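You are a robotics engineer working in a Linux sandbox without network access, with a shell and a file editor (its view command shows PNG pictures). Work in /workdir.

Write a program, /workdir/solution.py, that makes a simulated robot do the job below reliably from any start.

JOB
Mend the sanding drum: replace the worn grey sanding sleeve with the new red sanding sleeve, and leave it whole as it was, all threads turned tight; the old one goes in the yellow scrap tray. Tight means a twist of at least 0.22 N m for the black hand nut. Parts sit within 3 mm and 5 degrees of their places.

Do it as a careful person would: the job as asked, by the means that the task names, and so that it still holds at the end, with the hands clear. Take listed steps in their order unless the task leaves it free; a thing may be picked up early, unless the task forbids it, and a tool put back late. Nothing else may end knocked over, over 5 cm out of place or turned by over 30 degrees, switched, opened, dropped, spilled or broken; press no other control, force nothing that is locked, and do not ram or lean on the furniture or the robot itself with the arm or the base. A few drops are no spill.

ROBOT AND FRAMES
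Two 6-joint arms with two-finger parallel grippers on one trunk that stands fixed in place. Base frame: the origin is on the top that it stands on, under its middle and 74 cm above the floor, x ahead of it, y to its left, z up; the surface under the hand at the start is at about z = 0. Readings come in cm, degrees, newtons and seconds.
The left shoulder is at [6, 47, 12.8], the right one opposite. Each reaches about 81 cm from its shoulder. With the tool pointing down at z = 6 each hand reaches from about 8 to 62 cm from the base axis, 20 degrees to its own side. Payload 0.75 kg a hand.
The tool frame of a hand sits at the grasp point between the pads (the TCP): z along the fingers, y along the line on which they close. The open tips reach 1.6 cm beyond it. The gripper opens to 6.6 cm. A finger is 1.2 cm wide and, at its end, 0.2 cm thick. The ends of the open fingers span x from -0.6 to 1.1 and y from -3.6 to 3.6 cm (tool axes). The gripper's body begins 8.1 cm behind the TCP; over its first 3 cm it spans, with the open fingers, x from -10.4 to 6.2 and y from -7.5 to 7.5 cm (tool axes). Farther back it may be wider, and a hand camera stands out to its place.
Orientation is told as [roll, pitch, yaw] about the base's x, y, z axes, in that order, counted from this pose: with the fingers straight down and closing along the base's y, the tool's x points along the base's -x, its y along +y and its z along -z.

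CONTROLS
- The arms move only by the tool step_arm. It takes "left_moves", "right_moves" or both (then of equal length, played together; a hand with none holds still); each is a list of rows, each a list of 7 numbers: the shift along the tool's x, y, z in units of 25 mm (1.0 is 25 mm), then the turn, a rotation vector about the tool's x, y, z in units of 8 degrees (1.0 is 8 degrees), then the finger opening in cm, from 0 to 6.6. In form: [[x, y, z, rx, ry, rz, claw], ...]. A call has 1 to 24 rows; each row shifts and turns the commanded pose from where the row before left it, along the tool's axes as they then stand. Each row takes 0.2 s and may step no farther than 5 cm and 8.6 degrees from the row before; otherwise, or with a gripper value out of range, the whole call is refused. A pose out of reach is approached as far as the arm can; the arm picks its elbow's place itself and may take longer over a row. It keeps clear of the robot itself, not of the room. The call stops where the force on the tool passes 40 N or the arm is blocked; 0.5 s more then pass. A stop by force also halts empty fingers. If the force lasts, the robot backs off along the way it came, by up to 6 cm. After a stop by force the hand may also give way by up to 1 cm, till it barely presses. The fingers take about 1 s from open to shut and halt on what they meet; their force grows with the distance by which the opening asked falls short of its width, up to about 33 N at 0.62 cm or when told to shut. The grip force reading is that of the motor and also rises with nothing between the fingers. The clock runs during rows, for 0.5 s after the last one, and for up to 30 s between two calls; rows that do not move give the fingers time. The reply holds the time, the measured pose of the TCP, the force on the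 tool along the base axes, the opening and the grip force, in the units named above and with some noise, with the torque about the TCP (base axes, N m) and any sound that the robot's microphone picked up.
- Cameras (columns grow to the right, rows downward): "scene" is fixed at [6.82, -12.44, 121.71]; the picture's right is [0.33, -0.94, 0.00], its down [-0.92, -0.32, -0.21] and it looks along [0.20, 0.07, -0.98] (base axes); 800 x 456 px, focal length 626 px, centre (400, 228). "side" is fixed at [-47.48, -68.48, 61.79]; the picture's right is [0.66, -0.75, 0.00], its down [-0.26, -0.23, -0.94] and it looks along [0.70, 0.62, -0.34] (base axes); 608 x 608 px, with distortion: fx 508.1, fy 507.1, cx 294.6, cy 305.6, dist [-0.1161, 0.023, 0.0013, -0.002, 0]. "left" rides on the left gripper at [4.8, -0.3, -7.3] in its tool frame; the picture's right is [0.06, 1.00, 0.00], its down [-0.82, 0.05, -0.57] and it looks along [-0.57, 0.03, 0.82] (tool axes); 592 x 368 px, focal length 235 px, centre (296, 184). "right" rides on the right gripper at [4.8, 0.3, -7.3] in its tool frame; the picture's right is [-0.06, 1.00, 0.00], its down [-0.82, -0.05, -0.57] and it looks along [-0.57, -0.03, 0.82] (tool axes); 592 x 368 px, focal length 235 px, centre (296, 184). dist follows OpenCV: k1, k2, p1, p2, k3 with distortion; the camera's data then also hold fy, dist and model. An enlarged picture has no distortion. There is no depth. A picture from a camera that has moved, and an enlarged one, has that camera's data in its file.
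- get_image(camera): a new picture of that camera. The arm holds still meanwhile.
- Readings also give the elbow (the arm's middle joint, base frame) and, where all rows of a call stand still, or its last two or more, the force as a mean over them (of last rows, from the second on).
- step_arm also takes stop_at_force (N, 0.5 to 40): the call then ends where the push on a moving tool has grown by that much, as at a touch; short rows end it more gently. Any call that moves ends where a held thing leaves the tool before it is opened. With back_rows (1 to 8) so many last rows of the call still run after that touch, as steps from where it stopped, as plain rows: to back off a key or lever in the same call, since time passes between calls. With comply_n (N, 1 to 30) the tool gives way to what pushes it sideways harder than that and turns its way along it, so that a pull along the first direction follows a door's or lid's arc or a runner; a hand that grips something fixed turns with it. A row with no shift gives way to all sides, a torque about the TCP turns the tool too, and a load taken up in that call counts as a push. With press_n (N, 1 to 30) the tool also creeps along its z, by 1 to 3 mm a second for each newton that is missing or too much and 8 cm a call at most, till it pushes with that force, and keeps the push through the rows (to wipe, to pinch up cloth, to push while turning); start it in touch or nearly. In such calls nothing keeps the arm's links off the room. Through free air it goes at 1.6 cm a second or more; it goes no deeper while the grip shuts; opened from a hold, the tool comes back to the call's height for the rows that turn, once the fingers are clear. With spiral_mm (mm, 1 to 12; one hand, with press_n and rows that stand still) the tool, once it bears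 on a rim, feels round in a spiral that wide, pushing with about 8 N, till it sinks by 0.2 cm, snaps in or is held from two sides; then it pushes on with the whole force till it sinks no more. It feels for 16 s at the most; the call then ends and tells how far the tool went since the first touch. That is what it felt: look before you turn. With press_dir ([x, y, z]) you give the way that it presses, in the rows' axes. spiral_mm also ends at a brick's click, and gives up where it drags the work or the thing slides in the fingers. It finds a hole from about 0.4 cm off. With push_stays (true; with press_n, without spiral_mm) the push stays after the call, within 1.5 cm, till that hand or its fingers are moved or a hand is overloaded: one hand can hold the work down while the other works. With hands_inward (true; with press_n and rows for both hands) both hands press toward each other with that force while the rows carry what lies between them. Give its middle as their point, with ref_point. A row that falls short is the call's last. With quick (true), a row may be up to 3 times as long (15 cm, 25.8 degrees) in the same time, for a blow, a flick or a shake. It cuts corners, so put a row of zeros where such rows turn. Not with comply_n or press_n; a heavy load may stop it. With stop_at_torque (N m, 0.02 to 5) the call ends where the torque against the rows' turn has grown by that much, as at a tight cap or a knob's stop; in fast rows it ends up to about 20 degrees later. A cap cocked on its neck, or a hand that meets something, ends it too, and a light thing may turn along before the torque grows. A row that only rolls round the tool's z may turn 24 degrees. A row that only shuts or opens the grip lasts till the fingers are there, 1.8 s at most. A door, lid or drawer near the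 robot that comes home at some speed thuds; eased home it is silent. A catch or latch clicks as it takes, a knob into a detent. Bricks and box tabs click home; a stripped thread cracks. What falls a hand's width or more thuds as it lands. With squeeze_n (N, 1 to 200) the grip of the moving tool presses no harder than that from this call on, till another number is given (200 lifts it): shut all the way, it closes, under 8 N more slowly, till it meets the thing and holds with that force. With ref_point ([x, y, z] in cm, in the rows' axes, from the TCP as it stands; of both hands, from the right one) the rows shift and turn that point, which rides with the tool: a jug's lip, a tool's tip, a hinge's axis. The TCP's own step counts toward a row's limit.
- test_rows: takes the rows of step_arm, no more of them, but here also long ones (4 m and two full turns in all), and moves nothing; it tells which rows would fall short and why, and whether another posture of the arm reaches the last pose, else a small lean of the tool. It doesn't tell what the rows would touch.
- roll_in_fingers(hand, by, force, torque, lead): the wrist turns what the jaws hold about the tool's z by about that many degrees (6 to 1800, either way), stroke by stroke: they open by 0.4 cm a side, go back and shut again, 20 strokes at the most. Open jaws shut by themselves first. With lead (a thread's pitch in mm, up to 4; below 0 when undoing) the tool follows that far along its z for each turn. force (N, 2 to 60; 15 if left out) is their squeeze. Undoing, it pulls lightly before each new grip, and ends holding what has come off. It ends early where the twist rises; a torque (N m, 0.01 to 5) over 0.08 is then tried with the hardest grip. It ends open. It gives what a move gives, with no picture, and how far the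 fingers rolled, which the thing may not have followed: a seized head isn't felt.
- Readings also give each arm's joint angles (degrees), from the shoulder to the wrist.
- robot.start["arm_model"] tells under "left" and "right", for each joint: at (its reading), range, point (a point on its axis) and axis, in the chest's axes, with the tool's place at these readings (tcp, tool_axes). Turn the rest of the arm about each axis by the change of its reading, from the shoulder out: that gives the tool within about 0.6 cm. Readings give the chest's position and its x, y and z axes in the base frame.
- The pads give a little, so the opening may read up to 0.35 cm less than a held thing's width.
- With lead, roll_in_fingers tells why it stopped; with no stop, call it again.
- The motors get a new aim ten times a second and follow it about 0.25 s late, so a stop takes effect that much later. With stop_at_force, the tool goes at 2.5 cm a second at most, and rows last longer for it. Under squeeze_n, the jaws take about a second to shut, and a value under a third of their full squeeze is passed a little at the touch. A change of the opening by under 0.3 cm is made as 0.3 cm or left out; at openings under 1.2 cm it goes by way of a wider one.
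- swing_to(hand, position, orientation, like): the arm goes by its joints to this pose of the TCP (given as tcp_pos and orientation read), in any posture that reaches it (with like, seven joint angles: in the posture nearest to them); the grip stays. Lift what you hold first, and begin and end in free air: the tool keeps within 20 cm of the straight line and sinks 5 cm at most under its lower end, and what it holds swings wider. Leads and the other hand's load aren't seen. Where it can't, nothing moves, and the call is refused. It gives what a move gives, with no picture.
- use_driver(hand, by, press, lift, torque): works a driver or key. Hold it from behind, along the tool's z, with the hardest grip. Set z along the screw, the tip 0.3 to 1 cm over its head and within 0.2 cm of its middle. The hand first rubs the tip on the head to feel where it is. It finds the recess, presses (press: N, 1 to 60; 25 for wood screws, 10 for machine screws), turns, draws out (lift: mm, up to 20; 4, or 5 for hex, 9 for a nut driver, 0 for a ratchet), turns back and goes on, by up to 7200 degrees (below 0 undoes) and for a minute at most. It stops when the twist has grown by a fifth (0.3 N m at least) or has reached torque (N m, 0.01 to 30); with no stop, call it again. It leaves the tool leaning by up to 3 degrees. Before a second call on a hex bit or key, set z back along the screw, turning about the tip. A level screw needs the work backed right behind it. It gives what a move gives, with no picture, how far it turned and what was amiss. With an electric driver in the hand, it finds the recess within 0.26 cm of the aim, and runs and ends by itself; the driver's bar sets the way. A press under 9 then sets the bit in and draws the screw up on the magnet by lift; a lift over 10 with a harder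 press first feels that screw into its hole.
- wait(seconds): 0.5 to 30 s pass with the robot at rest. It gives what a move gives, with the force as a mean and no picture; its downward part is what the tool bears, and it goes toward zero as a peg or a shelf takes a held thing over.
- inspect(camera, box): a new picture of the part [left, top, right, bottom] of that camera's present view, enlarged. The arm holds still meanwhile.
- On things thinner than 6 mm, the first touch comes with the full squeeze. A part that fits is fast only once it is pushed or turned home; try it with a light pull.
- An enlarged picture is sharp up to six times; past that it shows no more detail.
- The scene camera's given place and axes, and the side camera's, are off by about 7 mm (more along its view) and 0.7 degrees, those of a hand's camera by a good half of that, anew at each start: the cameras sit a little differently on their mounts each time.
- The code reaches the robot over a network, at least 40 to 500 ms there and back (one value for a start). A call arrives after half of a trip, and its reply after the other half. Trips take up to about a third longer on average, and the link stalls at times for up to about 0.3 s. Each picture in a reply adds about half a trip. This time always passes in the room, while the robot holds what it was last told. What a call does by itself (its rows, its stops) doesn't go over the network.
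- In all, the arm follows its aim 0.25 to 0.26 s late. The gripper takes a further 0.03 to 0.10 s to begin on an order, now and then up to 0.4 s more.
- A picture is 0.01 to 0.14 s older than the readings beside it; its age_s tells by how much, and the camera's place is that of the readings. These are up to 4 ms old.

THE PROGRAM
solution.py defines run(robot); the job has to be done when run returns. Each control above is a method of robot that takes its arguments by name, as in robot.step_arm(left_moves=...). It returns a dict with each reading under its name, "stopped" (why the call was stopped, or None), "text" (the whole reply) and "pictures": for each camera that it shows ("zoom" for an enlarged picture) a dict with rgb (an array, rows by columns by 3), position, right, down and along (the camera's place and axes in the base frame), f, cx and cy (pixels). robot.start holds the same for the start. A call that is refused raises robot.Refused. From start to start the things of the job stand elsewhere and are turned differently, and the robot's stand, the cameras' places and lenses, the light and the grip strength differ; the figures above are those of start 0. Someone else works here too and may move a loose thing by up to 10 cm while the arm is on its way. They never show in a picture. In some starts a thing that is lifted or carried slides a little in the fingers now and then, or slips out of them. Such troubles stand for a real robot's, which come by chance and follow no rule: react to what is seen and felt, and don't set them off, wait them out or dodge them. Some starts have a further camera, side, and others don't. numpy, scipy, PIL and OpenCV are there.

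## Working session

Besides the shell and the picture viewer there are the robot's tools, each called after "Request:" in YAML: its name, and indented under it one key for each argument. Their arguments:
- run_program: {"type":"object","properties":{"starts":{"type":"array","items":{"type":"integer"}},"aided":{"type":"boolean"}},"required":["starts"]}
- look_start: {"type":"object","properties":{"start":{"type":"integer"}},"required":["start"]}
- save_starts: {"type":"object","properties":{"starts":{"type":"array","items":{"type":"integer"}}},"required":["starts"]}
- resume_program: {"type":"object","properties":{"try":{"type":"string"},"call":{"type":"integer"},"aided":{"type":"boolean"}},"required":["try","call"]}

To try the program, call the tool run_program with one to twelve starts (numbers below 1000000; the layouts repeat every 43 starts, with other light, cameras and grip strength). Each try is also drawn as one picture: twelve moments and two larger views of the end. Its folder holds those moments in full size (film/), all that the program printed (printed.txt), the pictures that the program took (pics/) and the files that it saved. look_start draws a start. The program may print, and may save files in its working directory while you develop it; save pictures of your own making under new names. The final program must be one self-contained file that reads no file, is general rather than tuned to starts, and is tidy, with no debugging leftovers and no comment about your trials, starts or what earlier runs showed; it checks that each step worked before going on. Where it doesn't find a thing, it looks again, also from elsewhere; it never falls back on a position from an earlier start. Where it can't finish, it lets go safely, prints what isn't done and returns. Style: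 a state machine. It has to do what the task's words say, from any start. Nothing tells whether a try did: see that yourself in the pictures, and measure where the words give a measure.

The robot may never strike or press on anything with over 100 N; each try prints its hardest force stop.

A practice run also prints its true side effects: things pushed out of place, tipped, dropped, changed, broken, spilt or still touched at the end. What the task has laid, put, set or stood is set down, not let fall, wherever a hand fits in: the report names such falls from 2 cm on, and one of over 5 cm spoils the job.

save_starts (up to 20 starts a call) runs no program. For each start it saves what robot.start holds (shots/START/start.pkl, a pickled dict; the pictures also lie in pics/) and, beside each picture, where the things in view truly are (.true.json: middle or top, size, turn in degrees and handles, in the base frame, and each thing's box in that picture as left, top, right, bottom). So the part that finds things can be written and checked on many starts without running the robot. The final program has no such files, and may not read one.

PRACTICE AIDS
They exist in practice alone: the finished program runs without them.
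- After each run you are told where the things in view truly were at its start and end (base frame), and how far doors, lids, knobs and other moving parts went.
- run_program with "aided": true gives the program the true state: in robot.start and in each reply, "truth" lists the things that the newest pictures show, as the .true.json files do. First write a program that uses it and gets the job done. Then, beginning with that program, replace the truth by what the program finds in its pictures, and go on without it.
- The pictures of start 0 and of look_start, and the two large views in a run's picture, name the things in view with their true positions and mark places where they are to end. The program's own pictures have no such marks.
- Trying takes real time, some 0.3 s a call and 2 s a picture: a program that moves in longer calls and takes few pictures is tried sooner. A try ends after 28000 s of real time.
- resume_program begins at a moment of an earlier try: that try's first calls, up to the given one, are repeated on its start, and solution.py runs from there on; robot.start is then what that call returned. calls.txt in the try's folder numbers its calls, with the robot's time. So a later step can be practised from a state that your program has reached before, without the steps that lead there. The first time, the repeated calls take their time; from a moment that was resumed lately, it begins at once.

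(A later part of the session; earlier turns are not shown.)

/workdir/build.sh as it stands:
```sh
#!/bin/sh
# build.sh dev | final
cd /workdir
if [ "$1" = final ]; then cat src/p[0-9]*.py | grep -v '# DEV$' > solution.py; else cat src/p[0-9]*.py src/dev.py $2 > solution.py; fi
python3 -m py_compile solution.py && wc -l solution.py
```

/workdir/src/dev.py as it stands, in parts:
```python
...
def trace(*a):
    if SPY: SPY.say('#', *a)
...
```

Request:
run_program:
  starts: [0,1,2,3,5,6,7,8,9,10,12,34]
  aided: true

```text
start 0: the program ran to its end; ended at 523 s after 279 calls; force stops 0; side effects: sd worn is still touched; picture: runs/013_start0/film.png
truly, at the start (base frame, cm): new red sanding sleeve middle [17.5, 0.0, 3.8], turned -136.0 degrees; aluminium drum flange middle [30.8, 14.7, 12.7], turned -90.0 degrees; black hand nut middle [30.8, 14.7, 15.0], turned -90.0 degrees; worn grey sanding sleeve middle [30.8, 14.7, 8.4], turned -90.0 degrees; yellow scrap tray top [15.1, 21.4, 0.4], turned -85.0 degrees; leaflet middle [48.6, 29.0, 13.3], turned -93.0 degrees; leaflet middle [54.2, -44.8, 13.3], turned -90.0 degrees; yellow scrap tray middle [15.1, 21.4, 1.8], turned -85.0 degrees; cork backing block middle [21.8, -21.8, 1.5], turned -90.0 degrees; turned cherry bowl middle [34.8, -16.3, 2.8], turned -90.0 degrees
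truly, at the end (base frame, cm): rubber drum core middle [30.8, 14.7, 8.4], turned -90.0 degrees; new red sanding sleeve middle [17.5, 0.0, 3.8], turned -136.0 degrees; aluminium drum flange middle [11.4, 7.0, 0.6], turned 31.0 degrees; black hand nut middle [31.0, 29.9, 1.7], turned -154.0 degrees; worn grey sanding sleeve middle [45.3, 37.3, 27.3], turned -59.0 degrees; yellow scrap tray top [15.1, 21.4, 0.4], turned -85.0 degrees; leaflet middle [48.6, 29.0, 13.3], turned -93.0 degrees; leaflet middle [54.2, -44.8, 13.3], turned -90.0 degrees; cork backing block middle [21.8, -21.8, 1.5], turned -90.0 degrees; turned cherry bowl middle [34.8, -16.3, 2.8], turned -90.0 degrees; yellow scrap tray middle [15.1, 21.4, 1.8], turned -85.0 degrees
scrap_old_sleeve: the tray isn't in sight
scrap_old_sleeve: the tray isn't in sight
scrap_old_sleeve: the tray isn't in sight
scrap_old_sleeve: the tray isn't in sight
scrap_old_sleeve: the tray isn't in sight
Not done: scrap_old_sleeve

start 1: the program ran to its end; ended at 737 s after 437 calls; force stops 0; side effects: none; picture: runs/013_start1/film.png
truly, at the start (base frame, cm): new red sanding sleeve middle [35.7, 0.3, 3.8], turned 174.0 degrees; aluminium drum flange middle [35.8, 14.7, 12.7], turned -90.0 degrees; black hand nut middle [35.8, 14.7, 15.0], turned -90.0 degrees; worn grey sanding sleeve middle [35.8, 14.7, 8.4], turned -90.0 degrees; yellow scrap tray top [21.9, 24.4, 0.4], turned -83.0 degrees; yellow scrap tray middle [21.9, 24.4, 1.8], turned -83.0 degrees; leaflet middle [59.2, -44.8, 13.3], turned -90.0 degrees; leaflet middle [57.2, 18.1, 13.3], turned -90.0 degrees; cork backing block middle [26.8, -21.8, 1.5], turned -90.0 degrees; turned cherry bowl middle [39.8, -16.3,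 2.8], turned -90.0 degrees
truly, at the end (base frame, cm): rubber drum core middle [35.8, 14.7, 8.4], turned -90.0 degrees; new red sanding sleeve middle [35.8, 14.8, 8.4], turned -180.0 degrees; aluminium drum flange middle [35.8, 14.8, 12.7], turned -84.0 degrees; black hand nut middle [35.8, 14.7, 14.9], turned 163.0 degrees; worn grey sanding sleeve middle [22.4, 24.5, 4.2], turned -98.0 degrees; yellow scrap tray top [21.9, 24.3, 0.4], turned -83.0 degrees; yellow scrap tray middle [21.9, 24.3, 1.8], turned -83.0 degrees; leaflet middle [57.2, 18.1, 13.3], turned -90.0 degrees; leaflet middle [59.2, -44.8, 13.3], turned -90.0 degrees; cork backing block middle [26.8, -21.8, 1.5], turned -90.0 degrees; turned cherry bowl middle [39.8, -16.3, 2.8], turned -90.0 degrees
scrap_old_sleeve: the tray isn't in sight
The drum has its new sleeve, the nut is tight and the old sleeve is in the tray.

start 2: the program ran to its end; ended at 568 s after 267 calls; force stops 0; side effects: sd worn is still touched; picture: runs/013_start2/film.png
truly, at the start (base frame, cm): new red sanding sleeve middle [27.8, -4.9, 3.8], turned 175.0 degrees; aluminium drum flange middle [30.8, 14.7, 12.7], turned -90.0 degrees; black hand nut middle [30.8, 14.7, 15.0], turned -90.0 degrees; worn grey sanding sleeve middle [30.8, 14.7, 8.4], turned -90.0 degrees; yellow scrap tray top [17.3, 22.3, 0.4], turned -88.0 degrees; leaflet middle [50.5, 25.3, 13.3], turned -93.0 degrees; leaflet middle [54.2, -44.8, 13.3], turned -90.0 degrees; cork backing block middle [21.8, -21.8, 1.5], turned -90.0 degrees; yellow scrap tray middle [17.3, 22.3, 1.8], turned -88.0 degrees; turned cherry bowl middle [34.8, -16.3, 2.8], turned -90.0 degrees
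truly, at the end (base frame, cm): rubber drum core middle [30.8, 14.7, 8.4], turned -91.0 degrees; new red sanding sleeve middle [27.8, -4.9, 3.8], turned 175.0 degrees; aluminium drum flange middle [33.3, 34.2, 0.6], turned -63.0 degrees; black hand nut middle [18.6, 4.6, 1.7], turned 166.0 degrees; worn grey sanding sleeve middle [44.5, 37.0, 26.8], turned -59.0 degrees; yellow scrap tray top [17.3, 22.3, 0.4], turned -88.0 degrees; leaflet middle [50.5, 25.3, 13.3], turned -93.0 degrees; leaflet middle [54.2, -44.8, 13.3], turned -90.0 degrees; cork backing block middle [21.8, -21.8, 1.5], turned -90.0 degrees; yellow scrap tray middle [17.3, 22.3, 1.8], turned -88.0 degrees; turned cherry bowl middle [34.8, -16.3, 2.8], turned -90.0 degrees
scrap_old_sleeve: the tray isn't in sight
scrap_old_sleeve: the tray isn't in sight
scrap_old_sleeve: the tray isn't in sight
scrap_old_sleeve: the tray isn't in sight
scrap_old_sleeve: the tray isn't in sight
Not done: scrap_old_sleeve

start 3: the program ran to its end; ended at 642 s after 406 calls; force stops 0; side effects: none; picture: runs/013_start3/film.png
truly, at the start (base frame, cm): new red sanding sleeve middle [18.3, 8.5, 3.8], turned -8.0 degrees; aluminium drum flange middle [30.8, 14.7, 12.7], turned -90.0 degrees; black hand nut middle [30.8, 14.7, 15.0], turned -90.0 degrees; worn grey sanding sleeve middle [30.8, 14.7, 8.4], turned -90.0 degrees; yellow scrap tray top [20.1, 28.6, 0.4], turned -58.0 degrees; leaflet middle [54.2, -44.8, 13.3], turned -90.0 degrees; yellow scrap tray middle [20.1, 28.6, 1.8], turned -58.0 degrees; leaflet middle [50.7, 30.5, 13.3], turned -89.0 degrees; cork backing block middle [21.8, -21.8, 1.5], turned -90.0 degrees; turned cherry bowl middle [34.8, -16.3, 2.8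], turned -90.0 degrees
truly, at the end (base frame, cm): rubber drum core middle [30.8, 14.7, 8.4], turned -89.0 degrees; new red sanding sleeve middle [30.8, 14.7, 8.4], turned 12.0 degrees; aluminium drum flange middle [30.8, 14.7, 12.7], turned -89.0 degrees; black hand nut middle [30.8, 14.7, 14.9], turned 161.0 degrees; worn grey sanding sleeve middle [20.5, 28.7, 4.2], turned -90.0 degrees; yellow scrap tray middle [20.1, 28.6, 1.8], turned -58.0 degrees; leaflet middle [50.7, 30.5, 13.3], turned -89.0 degrees; leaflet middle [54.2, -44.8, 13.3], turned -90.0 degrees; cork backing block middle [21.8, -21.8, 1.5], turned -90.0 degrees; turned cherry bowl middle [34.8, -16.3, 2.8], turned -90.0 degrees
The drum has its new sleeve, the nut is tight and the old sleeve is in the tray.

start 5: the program ran to its end; ended at 608 s after 376 calls; force stops 0; side effects: none; picture: runs/013_start5/film.png
truly, at the start (base frame, cm): new red sanding sleeve middle [41.5, 6.6, 3.8], turned 170.0 degrees; aluminium drum flange middle [35.8, 19.7, 12.7], turned -90.0 degrees; black hand nut middle [35.8, 19.7, 15.0], turned -90.0 degrees; worn grey sanding sleeve middle [35.8, 19.7, 8.4], turned -90.0 degrees; yellow scrap tray top [21.2, 33.6, 0.4], turned -101.0 degrees; yellow scrap tray middle [21.2, 33.6, 1.8], turned -101.0 degrees; leaflet middle [57.4, 33.2, 13.3], turned -85.0 degrees; leaflet middle [59.2, -39.8, 13.3], turned -90.0 degrees; cork backing block middle [26.8, -16.8, 1.5], turned -90.0 degrees
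truly, at the end (base frame, cm): rubber drum core middle [35.8, 19.7, 8.4], turned -90.0 degrees; new red sanding sleeve middle [35.8, 19.6, 8.3], turned 177.0 degrees; aluminium drum flange middle [35.8, 19.6, 12.7], turned -85.0 degrees; black hand nut middle [35.8, 19.7, 14.9], turned 135.0 degrees; worn grey sanding sleeve middle [21.2, 33.6, 4.2], turned -88.0 degrees; yellow scrap tray middle [21.2, 33.6, 1.8], turned -101.0 degrees; leaflet middle [57.4, 33.2, 13.3], turned -85.0 degrees; leaflet middle [59.2, -39.8, 13.3], turned -90.0 degrees; cork backing block middle [26.8, -16.8, 1.5], turned -90.0 degrees; turned cherry bowl middle [39.8, -11.3, 2.8], turned -90.0 degrees
The drum has its new sleeve, the nut is tight and the old sleeve is in the tray.

start 6: the program ran to its end; ended at 689 s after 389 calls; force stops 0; side effects: none; picture: runs/013_start6/film.png
truly, at the start (base frame, cm): new red sanding sleeve middle [38.1, -1.7, 3.8], turned 43.0 degrees; aluminium drum flange middle [30.8, 14.7, 12.7], turned -90.0 degrees; black hand nut middle [30.8, 14.7, 15.0], turned -90.0 degrees; worn grey sanding sleeve middle [30.8, 14.7, 8.4], turned -90.0 degrees; yellow scrap tray top [18.7, 30.8, 0.4], turned -67.0 degrees; leaflet middle [54.2, -44.8, 13.3], turned -90.0 degrees; yellow scrap tray middle [18.7, 30.8, 1.8], turned -67.0 degrees; leaflet middle [51.3, 33.9, 13.3], turned -82.0 degrees; cork backing block middle [21.8, -21.8, 1.5], turned -90.0 degrees; turned cherry bowl middle [34.8, -16.3, 2.8], turned -90.0 degrees
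truly, at the end (base frame, cm): rubber drum core middle [30.8, 14.7, 8.4], turned -90.0 degrees; new red sanding sleeve middle [30.8, 14.7, 8.4], turned 48.0 degrees; aluminium drum flange middle [30.8, 14.6, 12.7], turned -89.0 degrees; black hand nut middle [30.8, 14.7, 14.9], turned 163.0 degrees; worn grey sanding sleeve middle [18.6, 31.1, 4.2], turned -88.0 degrees; yellow scrap tray middle [18.7, 30.8, 1.8], turned -67.0 degrees; leaflet middle [54.2, -44.8, 13.3], turned -90.0 degrees; leaflet middle [51.3, 33.9, 13.3], turned -82.0 degrees; cork backing block middle [21.8, -21.8, 1.5], turned -90.0 degrees; turned cherry bowl middle [34.8, -16.3, 2.8], turned -90.0 degrees
The drum has its new sleeve, the nut is tight and the old sleeve is in the tray.

start 7: the program ran to its end; ended at 625 s after 393 calls; force stops 0; side effects: none; picture: runs/013_start7/film.png
truly, at the start (base frame, cm): new red sanding sleeve middle [23.0, 1.2, 3.8], turned 166.0 degrees; aluminium drum flange middle [30.8, 14.7, 12.7], turned -90.0 degrees; black hand nut middle [30.8, 14.7, 15.0], turned -90.0 degrees; worn grey sanding sleeve middle [30.8, 14.7, 8.4], turned -90.0 degrees; yellow scrap tray top [27.0, 33.9, 0.4], turned -87.0 degrees; leaflet middle [54.2, -44.8, 13.3], turned -90.0 degrees; yellow scrap tray middle [27.0, 33.9, 1.8], turned -87.0 degrees; leaflet middle [51.7, 22.8, 13.3], turned -89.0 degrees; cork backing block middle [21.8, -21.8, 1.5], turned -90.0 degrees; turned cherry bowl middle [34.8, -16.3, 2.8], turned -90.0 degrees
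truly, at the end (base frame, cm): rubber drum core middle [30.8, 14.7, 8.4], turned -90.0 degrees; new red sanding sleeve middle [30.7, 14.6, 8.3], turned -177.0 degrees; aluminium drum flange middle [30.8, 14.6, 12.7], turned -58.0 degrees; black hand nut middle [30.8, 14.7, 14.9], turned 157.0 degrees; worn grey sanding sleeve middle [27.1, 33.7, 4.2], turned -70.0 degrees; yellow scrap tray top [27.0, 33.9, 0.4], turned -87.0 degrees; leaflet middle [51.7, 22.8, 13.3], turned -89.0 degrees; yellow scrap tray middle [27.0, 33.9, 1.8], turned -87.0 degrees; leaflet middle [54.2, -44.8, 13.3], turned -90.0 degrees; cork backing block middle [21.8, -21.8, 1.5], turned -90.0 degrees; turned cherry bowl middle [34.8, -16.3, 2.8], turned -90.0 degrees
The drum has its new sleeve, the nut is tight and the old sleeve is in the tray.

start 8: the program ran to its end; ended at 721 s after 426 calls; force stops 0; side effects: none; picture: runs/013_start8/film.png
truly, at the start (base frame, cm): new red sanding sleeve middle [15.6, 8.0, 3.8], turned 25.0 degrees; aluminium drum flange middle [30.8, 14.7, 12.7], turned -90.0 degrees; black hand nut middle [30.8, 14.7, 15.0], turned -90.0 degrees; worn grey sanding sleeve middle [30.8, 14.7, 8.4], turned -90.0 degrees; yellow scrap tray top [29.2, 30.1, 0.4], turned -103.0 degrees; yellow scrap tray middle [29.2, 30.1, 1.8], turned -103.0 degrees; leaflet middle [54.2, -44.8, 13.3], turned -90.0 degrees; leaflet middle [49.0, 17.8, 13.3], turned -88.0 degrees; cork backing block middle [21.8, -21.8, 1.5], turned -90.0 degrees; turned cherry bowl middle [34.8, -16.3, 2.8], turned -90.0 degrees
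truly, at the end (base frame, cm): rubber drum core middle [30.8, 14.7, 8.4], turned -91.0 degrees; new red sanding sleeve middle [30.8, 14.6, 8.4], turned 52.0 degrees; aluminium drum flange middle [30.8, 14.6, 12.7], turned -89.0 degrees; black hand nut middle [30.8, 14.7, 14.9], turned 146.0 degrees; worn grey sanding sleeve middle [29.3, 29.8, 4.2], turned -75.0 degrees; leaflet middle [49.0, 17.8, 13.3], turned -88.0 degrees; yellow scrap tray middle [29.2, 30.1, 1.8], turned -103.0 degrees; leaflet middle [54.2, -44.8, 13.3], turned -90.0 degrees; cork backing block middle [21.8, -21.8, 1.5], turned -90.0 degrees; turned cherry bowl middle [34.8, -16.3, 2.8], turned -90.0 degrees
The drum has its new sleeve, the nut is tight and the old sleeve is in the tray.

start 9: the program ran to its end; ended at 692 s after 420 calls; force stops 0; side effects: none; picture: runs/013_start9/film.png
truly, at the start (base frame, cm): new red sanding sleeve middle [17.8, 7.1, 3.8], turned -16.0 degrees; aluminium drum flange middle [40.8, 14.7, 12.7], turned -90.0 degrees; black hand nut middle [40.8, 14.7, 15.0], turned -90.0 degrees; worn grey sanding sleeve middle [40.8, 14.7, 8.4], turned -90.0 degrees; yellow scrap tray top [39.2, 32.0, 0.4], turned -92.0 degrees; yellow scrap tray middle [39.2, 32.0, 1.8], turned -92.0 degrees; cork backing block middle [31.8, -21.8, 1.5], turned -90.0 degrees; leaflet middle [59.5, 21.5, 13.3], turned -88.0 degrees; leaflet middle [64.2, -44.8, 13.3], turned -90.0 degrees
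truly, at the end (base frame, cm): rubber drum core middle [40.8, 14.7, 8.4], turned -88.0 degrees; new red sanding sleeve middle [40.8, 14.6, 8.4], turned 2.0 degrees; aluminium drum flange middle [40.9, 14.7, 12.7], turned -87.0 degrees; black hand nut middle [40.8, 14.7, 14.9], turned 159.0 degrees; worn grey sanding sleeve middle [39.1, 32.1, 4.2], turned -71.0 degrees; leaflet middle [59.5, 21.5, 13.3], turned -88.0 degrees; yellow scrap tray middle [39.2, 32.0, 1.8], turned -92.0 degrees; cork backing block middle [31.8, -21.8, 1.5], turned -90.0 degrees; leaflet middle [64.2, -44.8, 13.3], turned -90.0 degrees; turned cherry bowl middle [44.8, -16.3, 2.8], turned -90.0 degrees
fit_new_sleeve: the new sleeve isn't where it was
The drum has its new sleeve, the nut is tight and the old sleeve is in the tray.

start 10: the program ran to its end; ended at 795 s after 446 calls; force stops 0; side effects: none; picture: runs/013_start10/film.png
truly, at the start (base frame, cm): new red sanding sleeve middle [37.0, 1.2, 3.8], turned 77.0 degrees; aluminium drum flange middle [40.8, 14.7, 12.7], turned -90.0 degrees; black hand nut middle [40.8, 14.7, 15.0], turned -90.0 degrees; worn grey sanding sleeve middle [40.8, 14.7, 8.4], turned -90.0 degrees; yellow scrap tray top [29.8, 32.6, 0.4], turned -84.0 degrees; yellow scrap tray middle [29.8, 32.6, 1.8], turned -84.0 degrees; cork backing block middle [31.8, -21.8, 1.5], turned -90.0 degrees; leaflet middle [61.4, 21.4, 13.3], turned -95.0 degrees; leaflet middle [64.2, -44.8, 13.3], turned -90.0 degrees
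truly, at the end (base frame, cm): rubber drum core middle [40.8, 14.7, 8.4], turned -90.0 degrees; new red sanding sleeve middle [40.9, 14.7, 8.3], turned 91.0 degrees; aluminium drum flange middle [40.8, 14.6, 12.7], turned -88.0 degrees; black hand nut middle [40.8, 14.7, 14.9], turned 115.0 degrees; worn grey sanding sleeve middle [30.3, 32.8, 4.2], turned -76.0 degrees; yellow scrap tray top [29.8, 32.6, 0.4], turned -84.0 degrees; leaflet middle [61.4, 21.4, 13.3], turned -95.0 degrees; yellow scrap tray middle [29.8, 32.6, 1.8], turned -84.0 degrees; cork backing block middle [31.8, -21.8, 1.5], turned -90.0 degrees; leaflet middle [64.2, -44.8, 13.3], turned -90.0 degrees; turned cherry bowl middle [44.8, -16.3, 2.8], turned -90.0 degrees
The drum has its new sleeve, the nut is tight and the old sleeve is in the tray.

start 12: the program ran to its end; ended at 754 s after 440 calls; force stops 0; side effects: none; picture: runs/013_start12/film.png
truly, at the start (base frame, cm): new red sanding sleeve middle [35.0, 4.5, 3.8], turned -74.0 degrees; aluminium drum flange middle [30.8, 14.7, 12.7], turned -90.0 degrees; black hand nut middle [30.8, 14.7, 15.0], turned -90.0 degrees; worn grey sanding sleeve middle [30.8, 14.7, 8.4], turned -90.0 degrees; yellow scrap tray top [15.0, 27.8, 0.4], turned -88.0 degrees; leaflet middle [54.2, -44.8, 13.3], turned -90.0 degrees; yellow scrap tray middle [15.0, 27.8, 1.8], turned -88.0 degrees; leaflet middle [54.6, 31.4, 13.3], turned -91.0 degrees; cork backing block middle [21.8, -21.8, 1.5], turned -90.0 degrees; turned cherry bowl middle [34.8, -16.3, 2.8], turned -90.0 degrees
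truly, at the end (base frame, cm): rubber drum core middle [30.8, 14.7, 8.4], turned -91.0 degrees; new red sanding sleeve middle [30.8, 14.6, 8.4], turned -70.0 degrees; aluminium drum flange middle [30.8, 14.6, 12.7], turned -89.0 degrees; black hand nut middle [30.8, 14.7, 14.9], turned 142.0 degrees; worn grey sanding sleeve middle [15.0, 28.0, 4.2], turned -104.0 degrees; yellow scrap tray middle [15.0, 27.8, 1.8], turned -88.0 degrees; leaflet middle [54.2, -44.8, 13.3], turned -90.0 degrees; leaflet middle [54.6, 31.4, 13.3], turned -91.0 degrees; cork backing block middle [21.8, -21.8, 1.5], turned -90.0 degrees; turned cherry bowl middle [34.8, -16.3, 2.8], turned -90.0 degrees
scrap_old_sleeve: the tray isn't in sight
scrap_old_sleeve: the tray isn't in sight
The drum has its new sleeve, the nut is tight and the old sleeve is in the tray.

start 34: the program ran to its end; ended at 647 s after 399 calls; force stops 0; side effects: none; picture: runs/013_start34/film.png
truly, at the start (base frame, cm): new red sanding sleeve middle [38.6, 11.2, 3.8], turned -87.0 degrees; aluminium drum flange middle [30.8, 14.7, 12.7], turned -90.0 degrees; black hand nut middle [30.8, 14.7, 15.0], turned -90.0 degrees; worn grey sanding sleeve middle [30.8, 14.7, 8.4], turned -90.0 degrees; yellow scrap tray top [18.2, 31.6, 0.4], turned -55.0 degrees; leaflet middle [54.2, -44.8, 13.3], turned -90.0 degrees; yellow scrap tray middle [18.2, 31.6, 1.8], turned -55.0 degrees; leaflet middle [53.8, 22.1, 13.3], turned -88.0 degrees; cork backing block middle [21.8, -21.8, 1.5], turned -90.0 degrees; turned cherry bowl middle [34.8, -16.3, 2.8], turned -90.0 degrees
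truly, at the end (base frame, cm): rubber drum core middle [30.8, 14.7, 8.4], turned -91.0 degrees; new red sanding sleeve middle [30.9, 14.8, 8.4], turned 57.0 degrees; aluminium drum flange middle [30.9, 14.7, 12.7], turned -89.0 degrees; black hand nut middle [30.8, 14.7, 14.9], turned 157.0 degrees; worn grey sanding sleeve middle [18.2, 32.2, 4.2], turned -95.0 degrees; leaflet middle [53.8, 22.1, 13.3], turned -88.0 degrees; yellow scrap tray middle [18.2, 31.5, 1.8], turned -55.0 degrees; leaflet middle [54.2, -44.8, 13.3], turned -90.0 degrees; cork backing block middle [21.8, -21.8, 1.5], turned -90.0 degrees; turned cherry bowl middle [34.8, -16.3, 2.8], turned -90.0 degrees
The drum has its new sleeve, the nut is tight and the old sleeve is in the tray.
```

```bash
cd /workdir
for s in 1 3 5 6 7 8 9 10 12 34; do echo == $s; grep -h "# twists" runs/013_start$s/trace.txt | cut -c1-200;  grep -h "# stroke" runs/013_start$s/trace.txt | sed 's/stopped in row/row/; s/(left hand).*measured one//' | awk '{printf "%s | ", substr($0,10,60)}' | sed 's/None//g; s/\(-\?[0-9]*\)\.[0-9]\{6,\}/\1/g; s/\[[^,]*,[^,]*,//g'; echo; done
```

```text
== 1
# twists 0.05 [0.41 0.12 0.49] 15.138512362909639
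 -159  0.04] |  -159  0.05] |  -159  0.05] |  -159  0.06] |  -159  0.09] |  -159  0.04] | row 17  -114  -0.32] | 
== 3
# twists 0.05 [0.29 0.38 0.39 0.49] 12.01054403453139
 -159  0.02] |  -159  0.05] |  -159  0.05] |  -159  0.02] |  -159  0.08] |  -159  0.04] | row 16  -110  -0.23] | 
== 5
# twists 0.05 [0.62] 22.201249412278393
 -159  0.05] |  -159  0.06] |  -159  0.02] |  -159  0.08] |  -159  0.02] |  -159  0.01] | row 16  -129  -0.5] | 
== 6
# twists 0.07 [0.32 0.24 0.44] 12.74231219609566
 -159  0.08] |  -159  0.06] |  -159  0.05] |  -159  0.06] |  -159  0.07] |  -159  0.07] | row 16  -111  -0.28] | 
== 7
# twists 0.08 [0.34 0.41 0.51] 15.779547549709429
 -159  0.08] |  -159  0.09] |  -159  0.02] |  -159  0.08] |  -159  0.04] |  -159  0.04] | row 16  -115  -0.35] | 
== 8
# twists 0.07 [0.41 0.45] 16.295232889556726
 -159  0.03] |  -159  0.07] |  -159  0.04] |  -159  0.09] |  -159  0.08] |  -159  0.05] | row 17  -112  -0.42] | 
== 9
# twists 0.06 [0.37 0.43] 16.06630053251462
 -160  0.06] |  -159  0.07] |  -159  0.03] |  -159  0.06] |  -159  0.06] |  -159  0.07] | row 16  -107  -0.2] | 
== 10
# twists 0.05 [0.63] 19.363482864558254
 -159  0.04] |  -159  0.05] |  -159  0.04] |  -159  0.04] |  -159  0.06] |  -159  0.05] |  -159  0.06] | row 2  158  -0.18] | 
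== 12
# twists 0.08 [0.25 0.31 0.36 0.43] 11.706392936679183
 -159  0.05] |  -159  0.07] |  -159  0.08] |  -159  0.07] |  -158  0.09] |  -159  0.09] | row 17  -127  -0.27] | 
== 34
# twists 0.05 [0.3  0.37 0.45] 13.304875688547012
 -159  0.05] |  -159  0.07] |  -159  0.08] |  -159  0.05] |  -159  0.02] |  -159  0.05] | row 16  -113  -0.34] | 
```

```bash
cd /workdir && cat > stats.py <<'E'
import sys,re,glob,collections,numpy as np
Q=collections.defaultdict(list)
for d in sorted(glob.glob(f'runs/{sys.argv[1]}_start*'),key=lambda d:int(d.split('start')[1])):
    ev=[]; errs=[]
    for l in open(d+'/trace.txt'):
        m=re.match(r'# (held|hover|on drum|find \S+) (\S+) (.*?)(nut|flange|worn sleeve|new sleeve) \[(.*?)\] (\S+) \| true (\[.*?\]|None) (\S+)( old)?',l)
        if m:
            k,q,ex,part,est,tilt,true,tt,old=m.groups(); k=k.split()[0]; q=float(q)
            e=np.array(est.split(),float)-np.array(eval(true)) if true!='None' and not old else np.zeros(3)
            Q[k,part].append((q,d.split('start')[1],e,float(tilt)-float(tt) if tt!='None' and not old else 0))
            if k=='held':
                v=np.array(re.findall(r'-?\d+\.\d*',ex),float)
                if abs(v[2])>.25 or abs(v[4])>4: ev.append(f'slide {part} {v[2]} {v[4]:.0f}deg')
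        elif re.match('# (TROUBLE|LOST)',l): ev.append(l[2:].strip()[:110])
        elif re.match(r'\d+ step_arm.*["\']\]$',l.strip()) and 'torque grew' not in l: ev.append('!'+l.split(' ')[0]+' '+l[l.rindex(' [')+2:][:150].strip())
    print(d.split('start')[1],'; '.join(ev))
for k,v in sorted(Q.items()):
    q=np.array([a[0] for a in v]); g=[a for a in v if a[0]>.42]; e=np.abs([a[2] for a in g]); i=int(np.argmax(e.max(1)))
    print(k,len(v),'q low',[(a[0],a[1]) for a in sorted(v,key=lambda a:a[0])[:5]],'med',np.median(q).round(2),'maxerr',e.max(0).round(2),g[i][1],'tilt',max(abs(a[3]) for a in g))
E
python3 stats.py 013
```

```text
0 slide flange -0.45 -1deg; TROUBLE scrap_old_sleeve the tray isn't in sight; TROUBLE scrap_old_sleeve the tray isn't in sight; TROUBLE scrap_old_sleeve the tray isn't in sight; TROUBLE scrap_old_sleeve the tray isn't in sight; TROUBLE scrap_old_sleeve the tray isn't in sight
1 TROUBLE scrap_old_sleeve the tray isn't in sight; slide worn sleeve -0.36 -0deg
2 !156 'the left upper arm leant on something, up to 20 N']; !158 'the left upper arm leant on something, up to 23 N']; TROUBLE scrap_old_sleeve the tray isn't in sight; TROUBLE scrap_old_sleeve the tray isn't in sight; TROUBLE scrap_old_sleeve the tray isn't in sight; TROUBLE scrap_old_sleeve the tray isn't in sight; TROUBLE scrap_old_sleeve the tray isn't in sight
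3 slide flange -0.28 -2deg
5 slide flange -0.57 -1deg
6 
7 slide flange -0.26 -2deg; slide flange -0.37 -1deg
8 slide new sleeve -0.64 0deg
9 TROUBLE fit_new_sleeve the new sleeve isn't where it was
10 
12 slide flange -0.22 -4deg; TROUBLE scrap_old_sleeve the tray isn't in sight; TROUBLE scrap_old_sleeve the tray isn't in sight
34 slide flange -0.78 4deg
('find', 'new sleeve') 11 q low [(0.82, '1'), (0.82, '6'), (0.83, '3'), (0.83, '7'), (0.83, '8')] med 0.84 maxerr [1.47 0.72 0.08] 1 tilt 0.0
('held', 'flange') 64 q low [(0.59, '3'), (0.6, '12'), (0.61, '7'), (0.62, '8'), (0.63, '2')] med 0.81 maxerr [1.37 0.73 0.35] 6 tilt 4.0
('held', 'new sleeve') 40 q low [(0.81, '1'), (0.82, '10'), (0.83, '6'), (0.83, '9'), (0.84, '3')] med 0.88 maxerr [1.45 0.74 0.18] 1 tilt 1.0
('held', 'nut') 64 q low [(0.76, '8'), (0.83, '1'), (0.84, '1'), (0.89, '10'), (0.9, '1')] med 0.98 maxerr [1.34 0.79 0.24] 6 tilt 1.0
('held', 'worn sleeve') 22 q low [(0.66, '1'), (0.66, '2'), (0.83, '3'), (0.85, '1'), (0.86, '3')] med 0.89 maxerr [1.34 0.71 0.19] 6 tilt 1.0
('hover', 'flange') 10 q low [(0.64, '7'), (0.66, '12'), (0.67, '1'), (0.72, '8'), (0.74, '5')] med 0.74 maxerr [1.29 0.7  0.11] 6 tilt 0.0
('hover', 'new sleeve') 11 q low [(0.0, '9'), (0.85, '7'), (0.91, '10'), (0.93, '3'), (0.93, '9')] med 0.96 maxerr [1.4  0.69 0.16] 1 tilt 0.0
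('hover', 'nut') 10 q low [(0.85, '10'), (0.87, '9'), (0.87, '12'), (0.89, '1'), (0.89, '5')] med 0.89 maxerr [1.33 0.46 0.16] 1 tilt 0.0
('on', 'flange') 22 q low [(0.61, '9'), (0.62, '2'), (0.67, '8'), (0.67, '12'), (0.67, '34')] med 0.76 maxerr [1.38 0.76 0.21] 6 tilt 1.0
('on', 'new sleeve') 10 q low [(0.88, '6'), (0.88, '10'), (0.88, '12'), (0.9, '5'), (0.91, '3')] med 0.91 maxerr [1.36 0.72 0.14] 6 tilt 0.0
('on', 'nut') 42 q low [(0.77, '12'), (0.85, '34'), (0.89, '5'), (0.91, '9'), (0.93, '1')] med 0.98 maxerr [1.37 0.7  0.09] 6 tilt 0.0
('on', 'worn sleeve') 12 q low [(0.82, '2'), (0.84, '0'), (0.88, '1'), (0.88, '3'), (0.88, '5')] med 0.88 maxerr [1.38 0.68 0.12] 6 tilt 0.0
```

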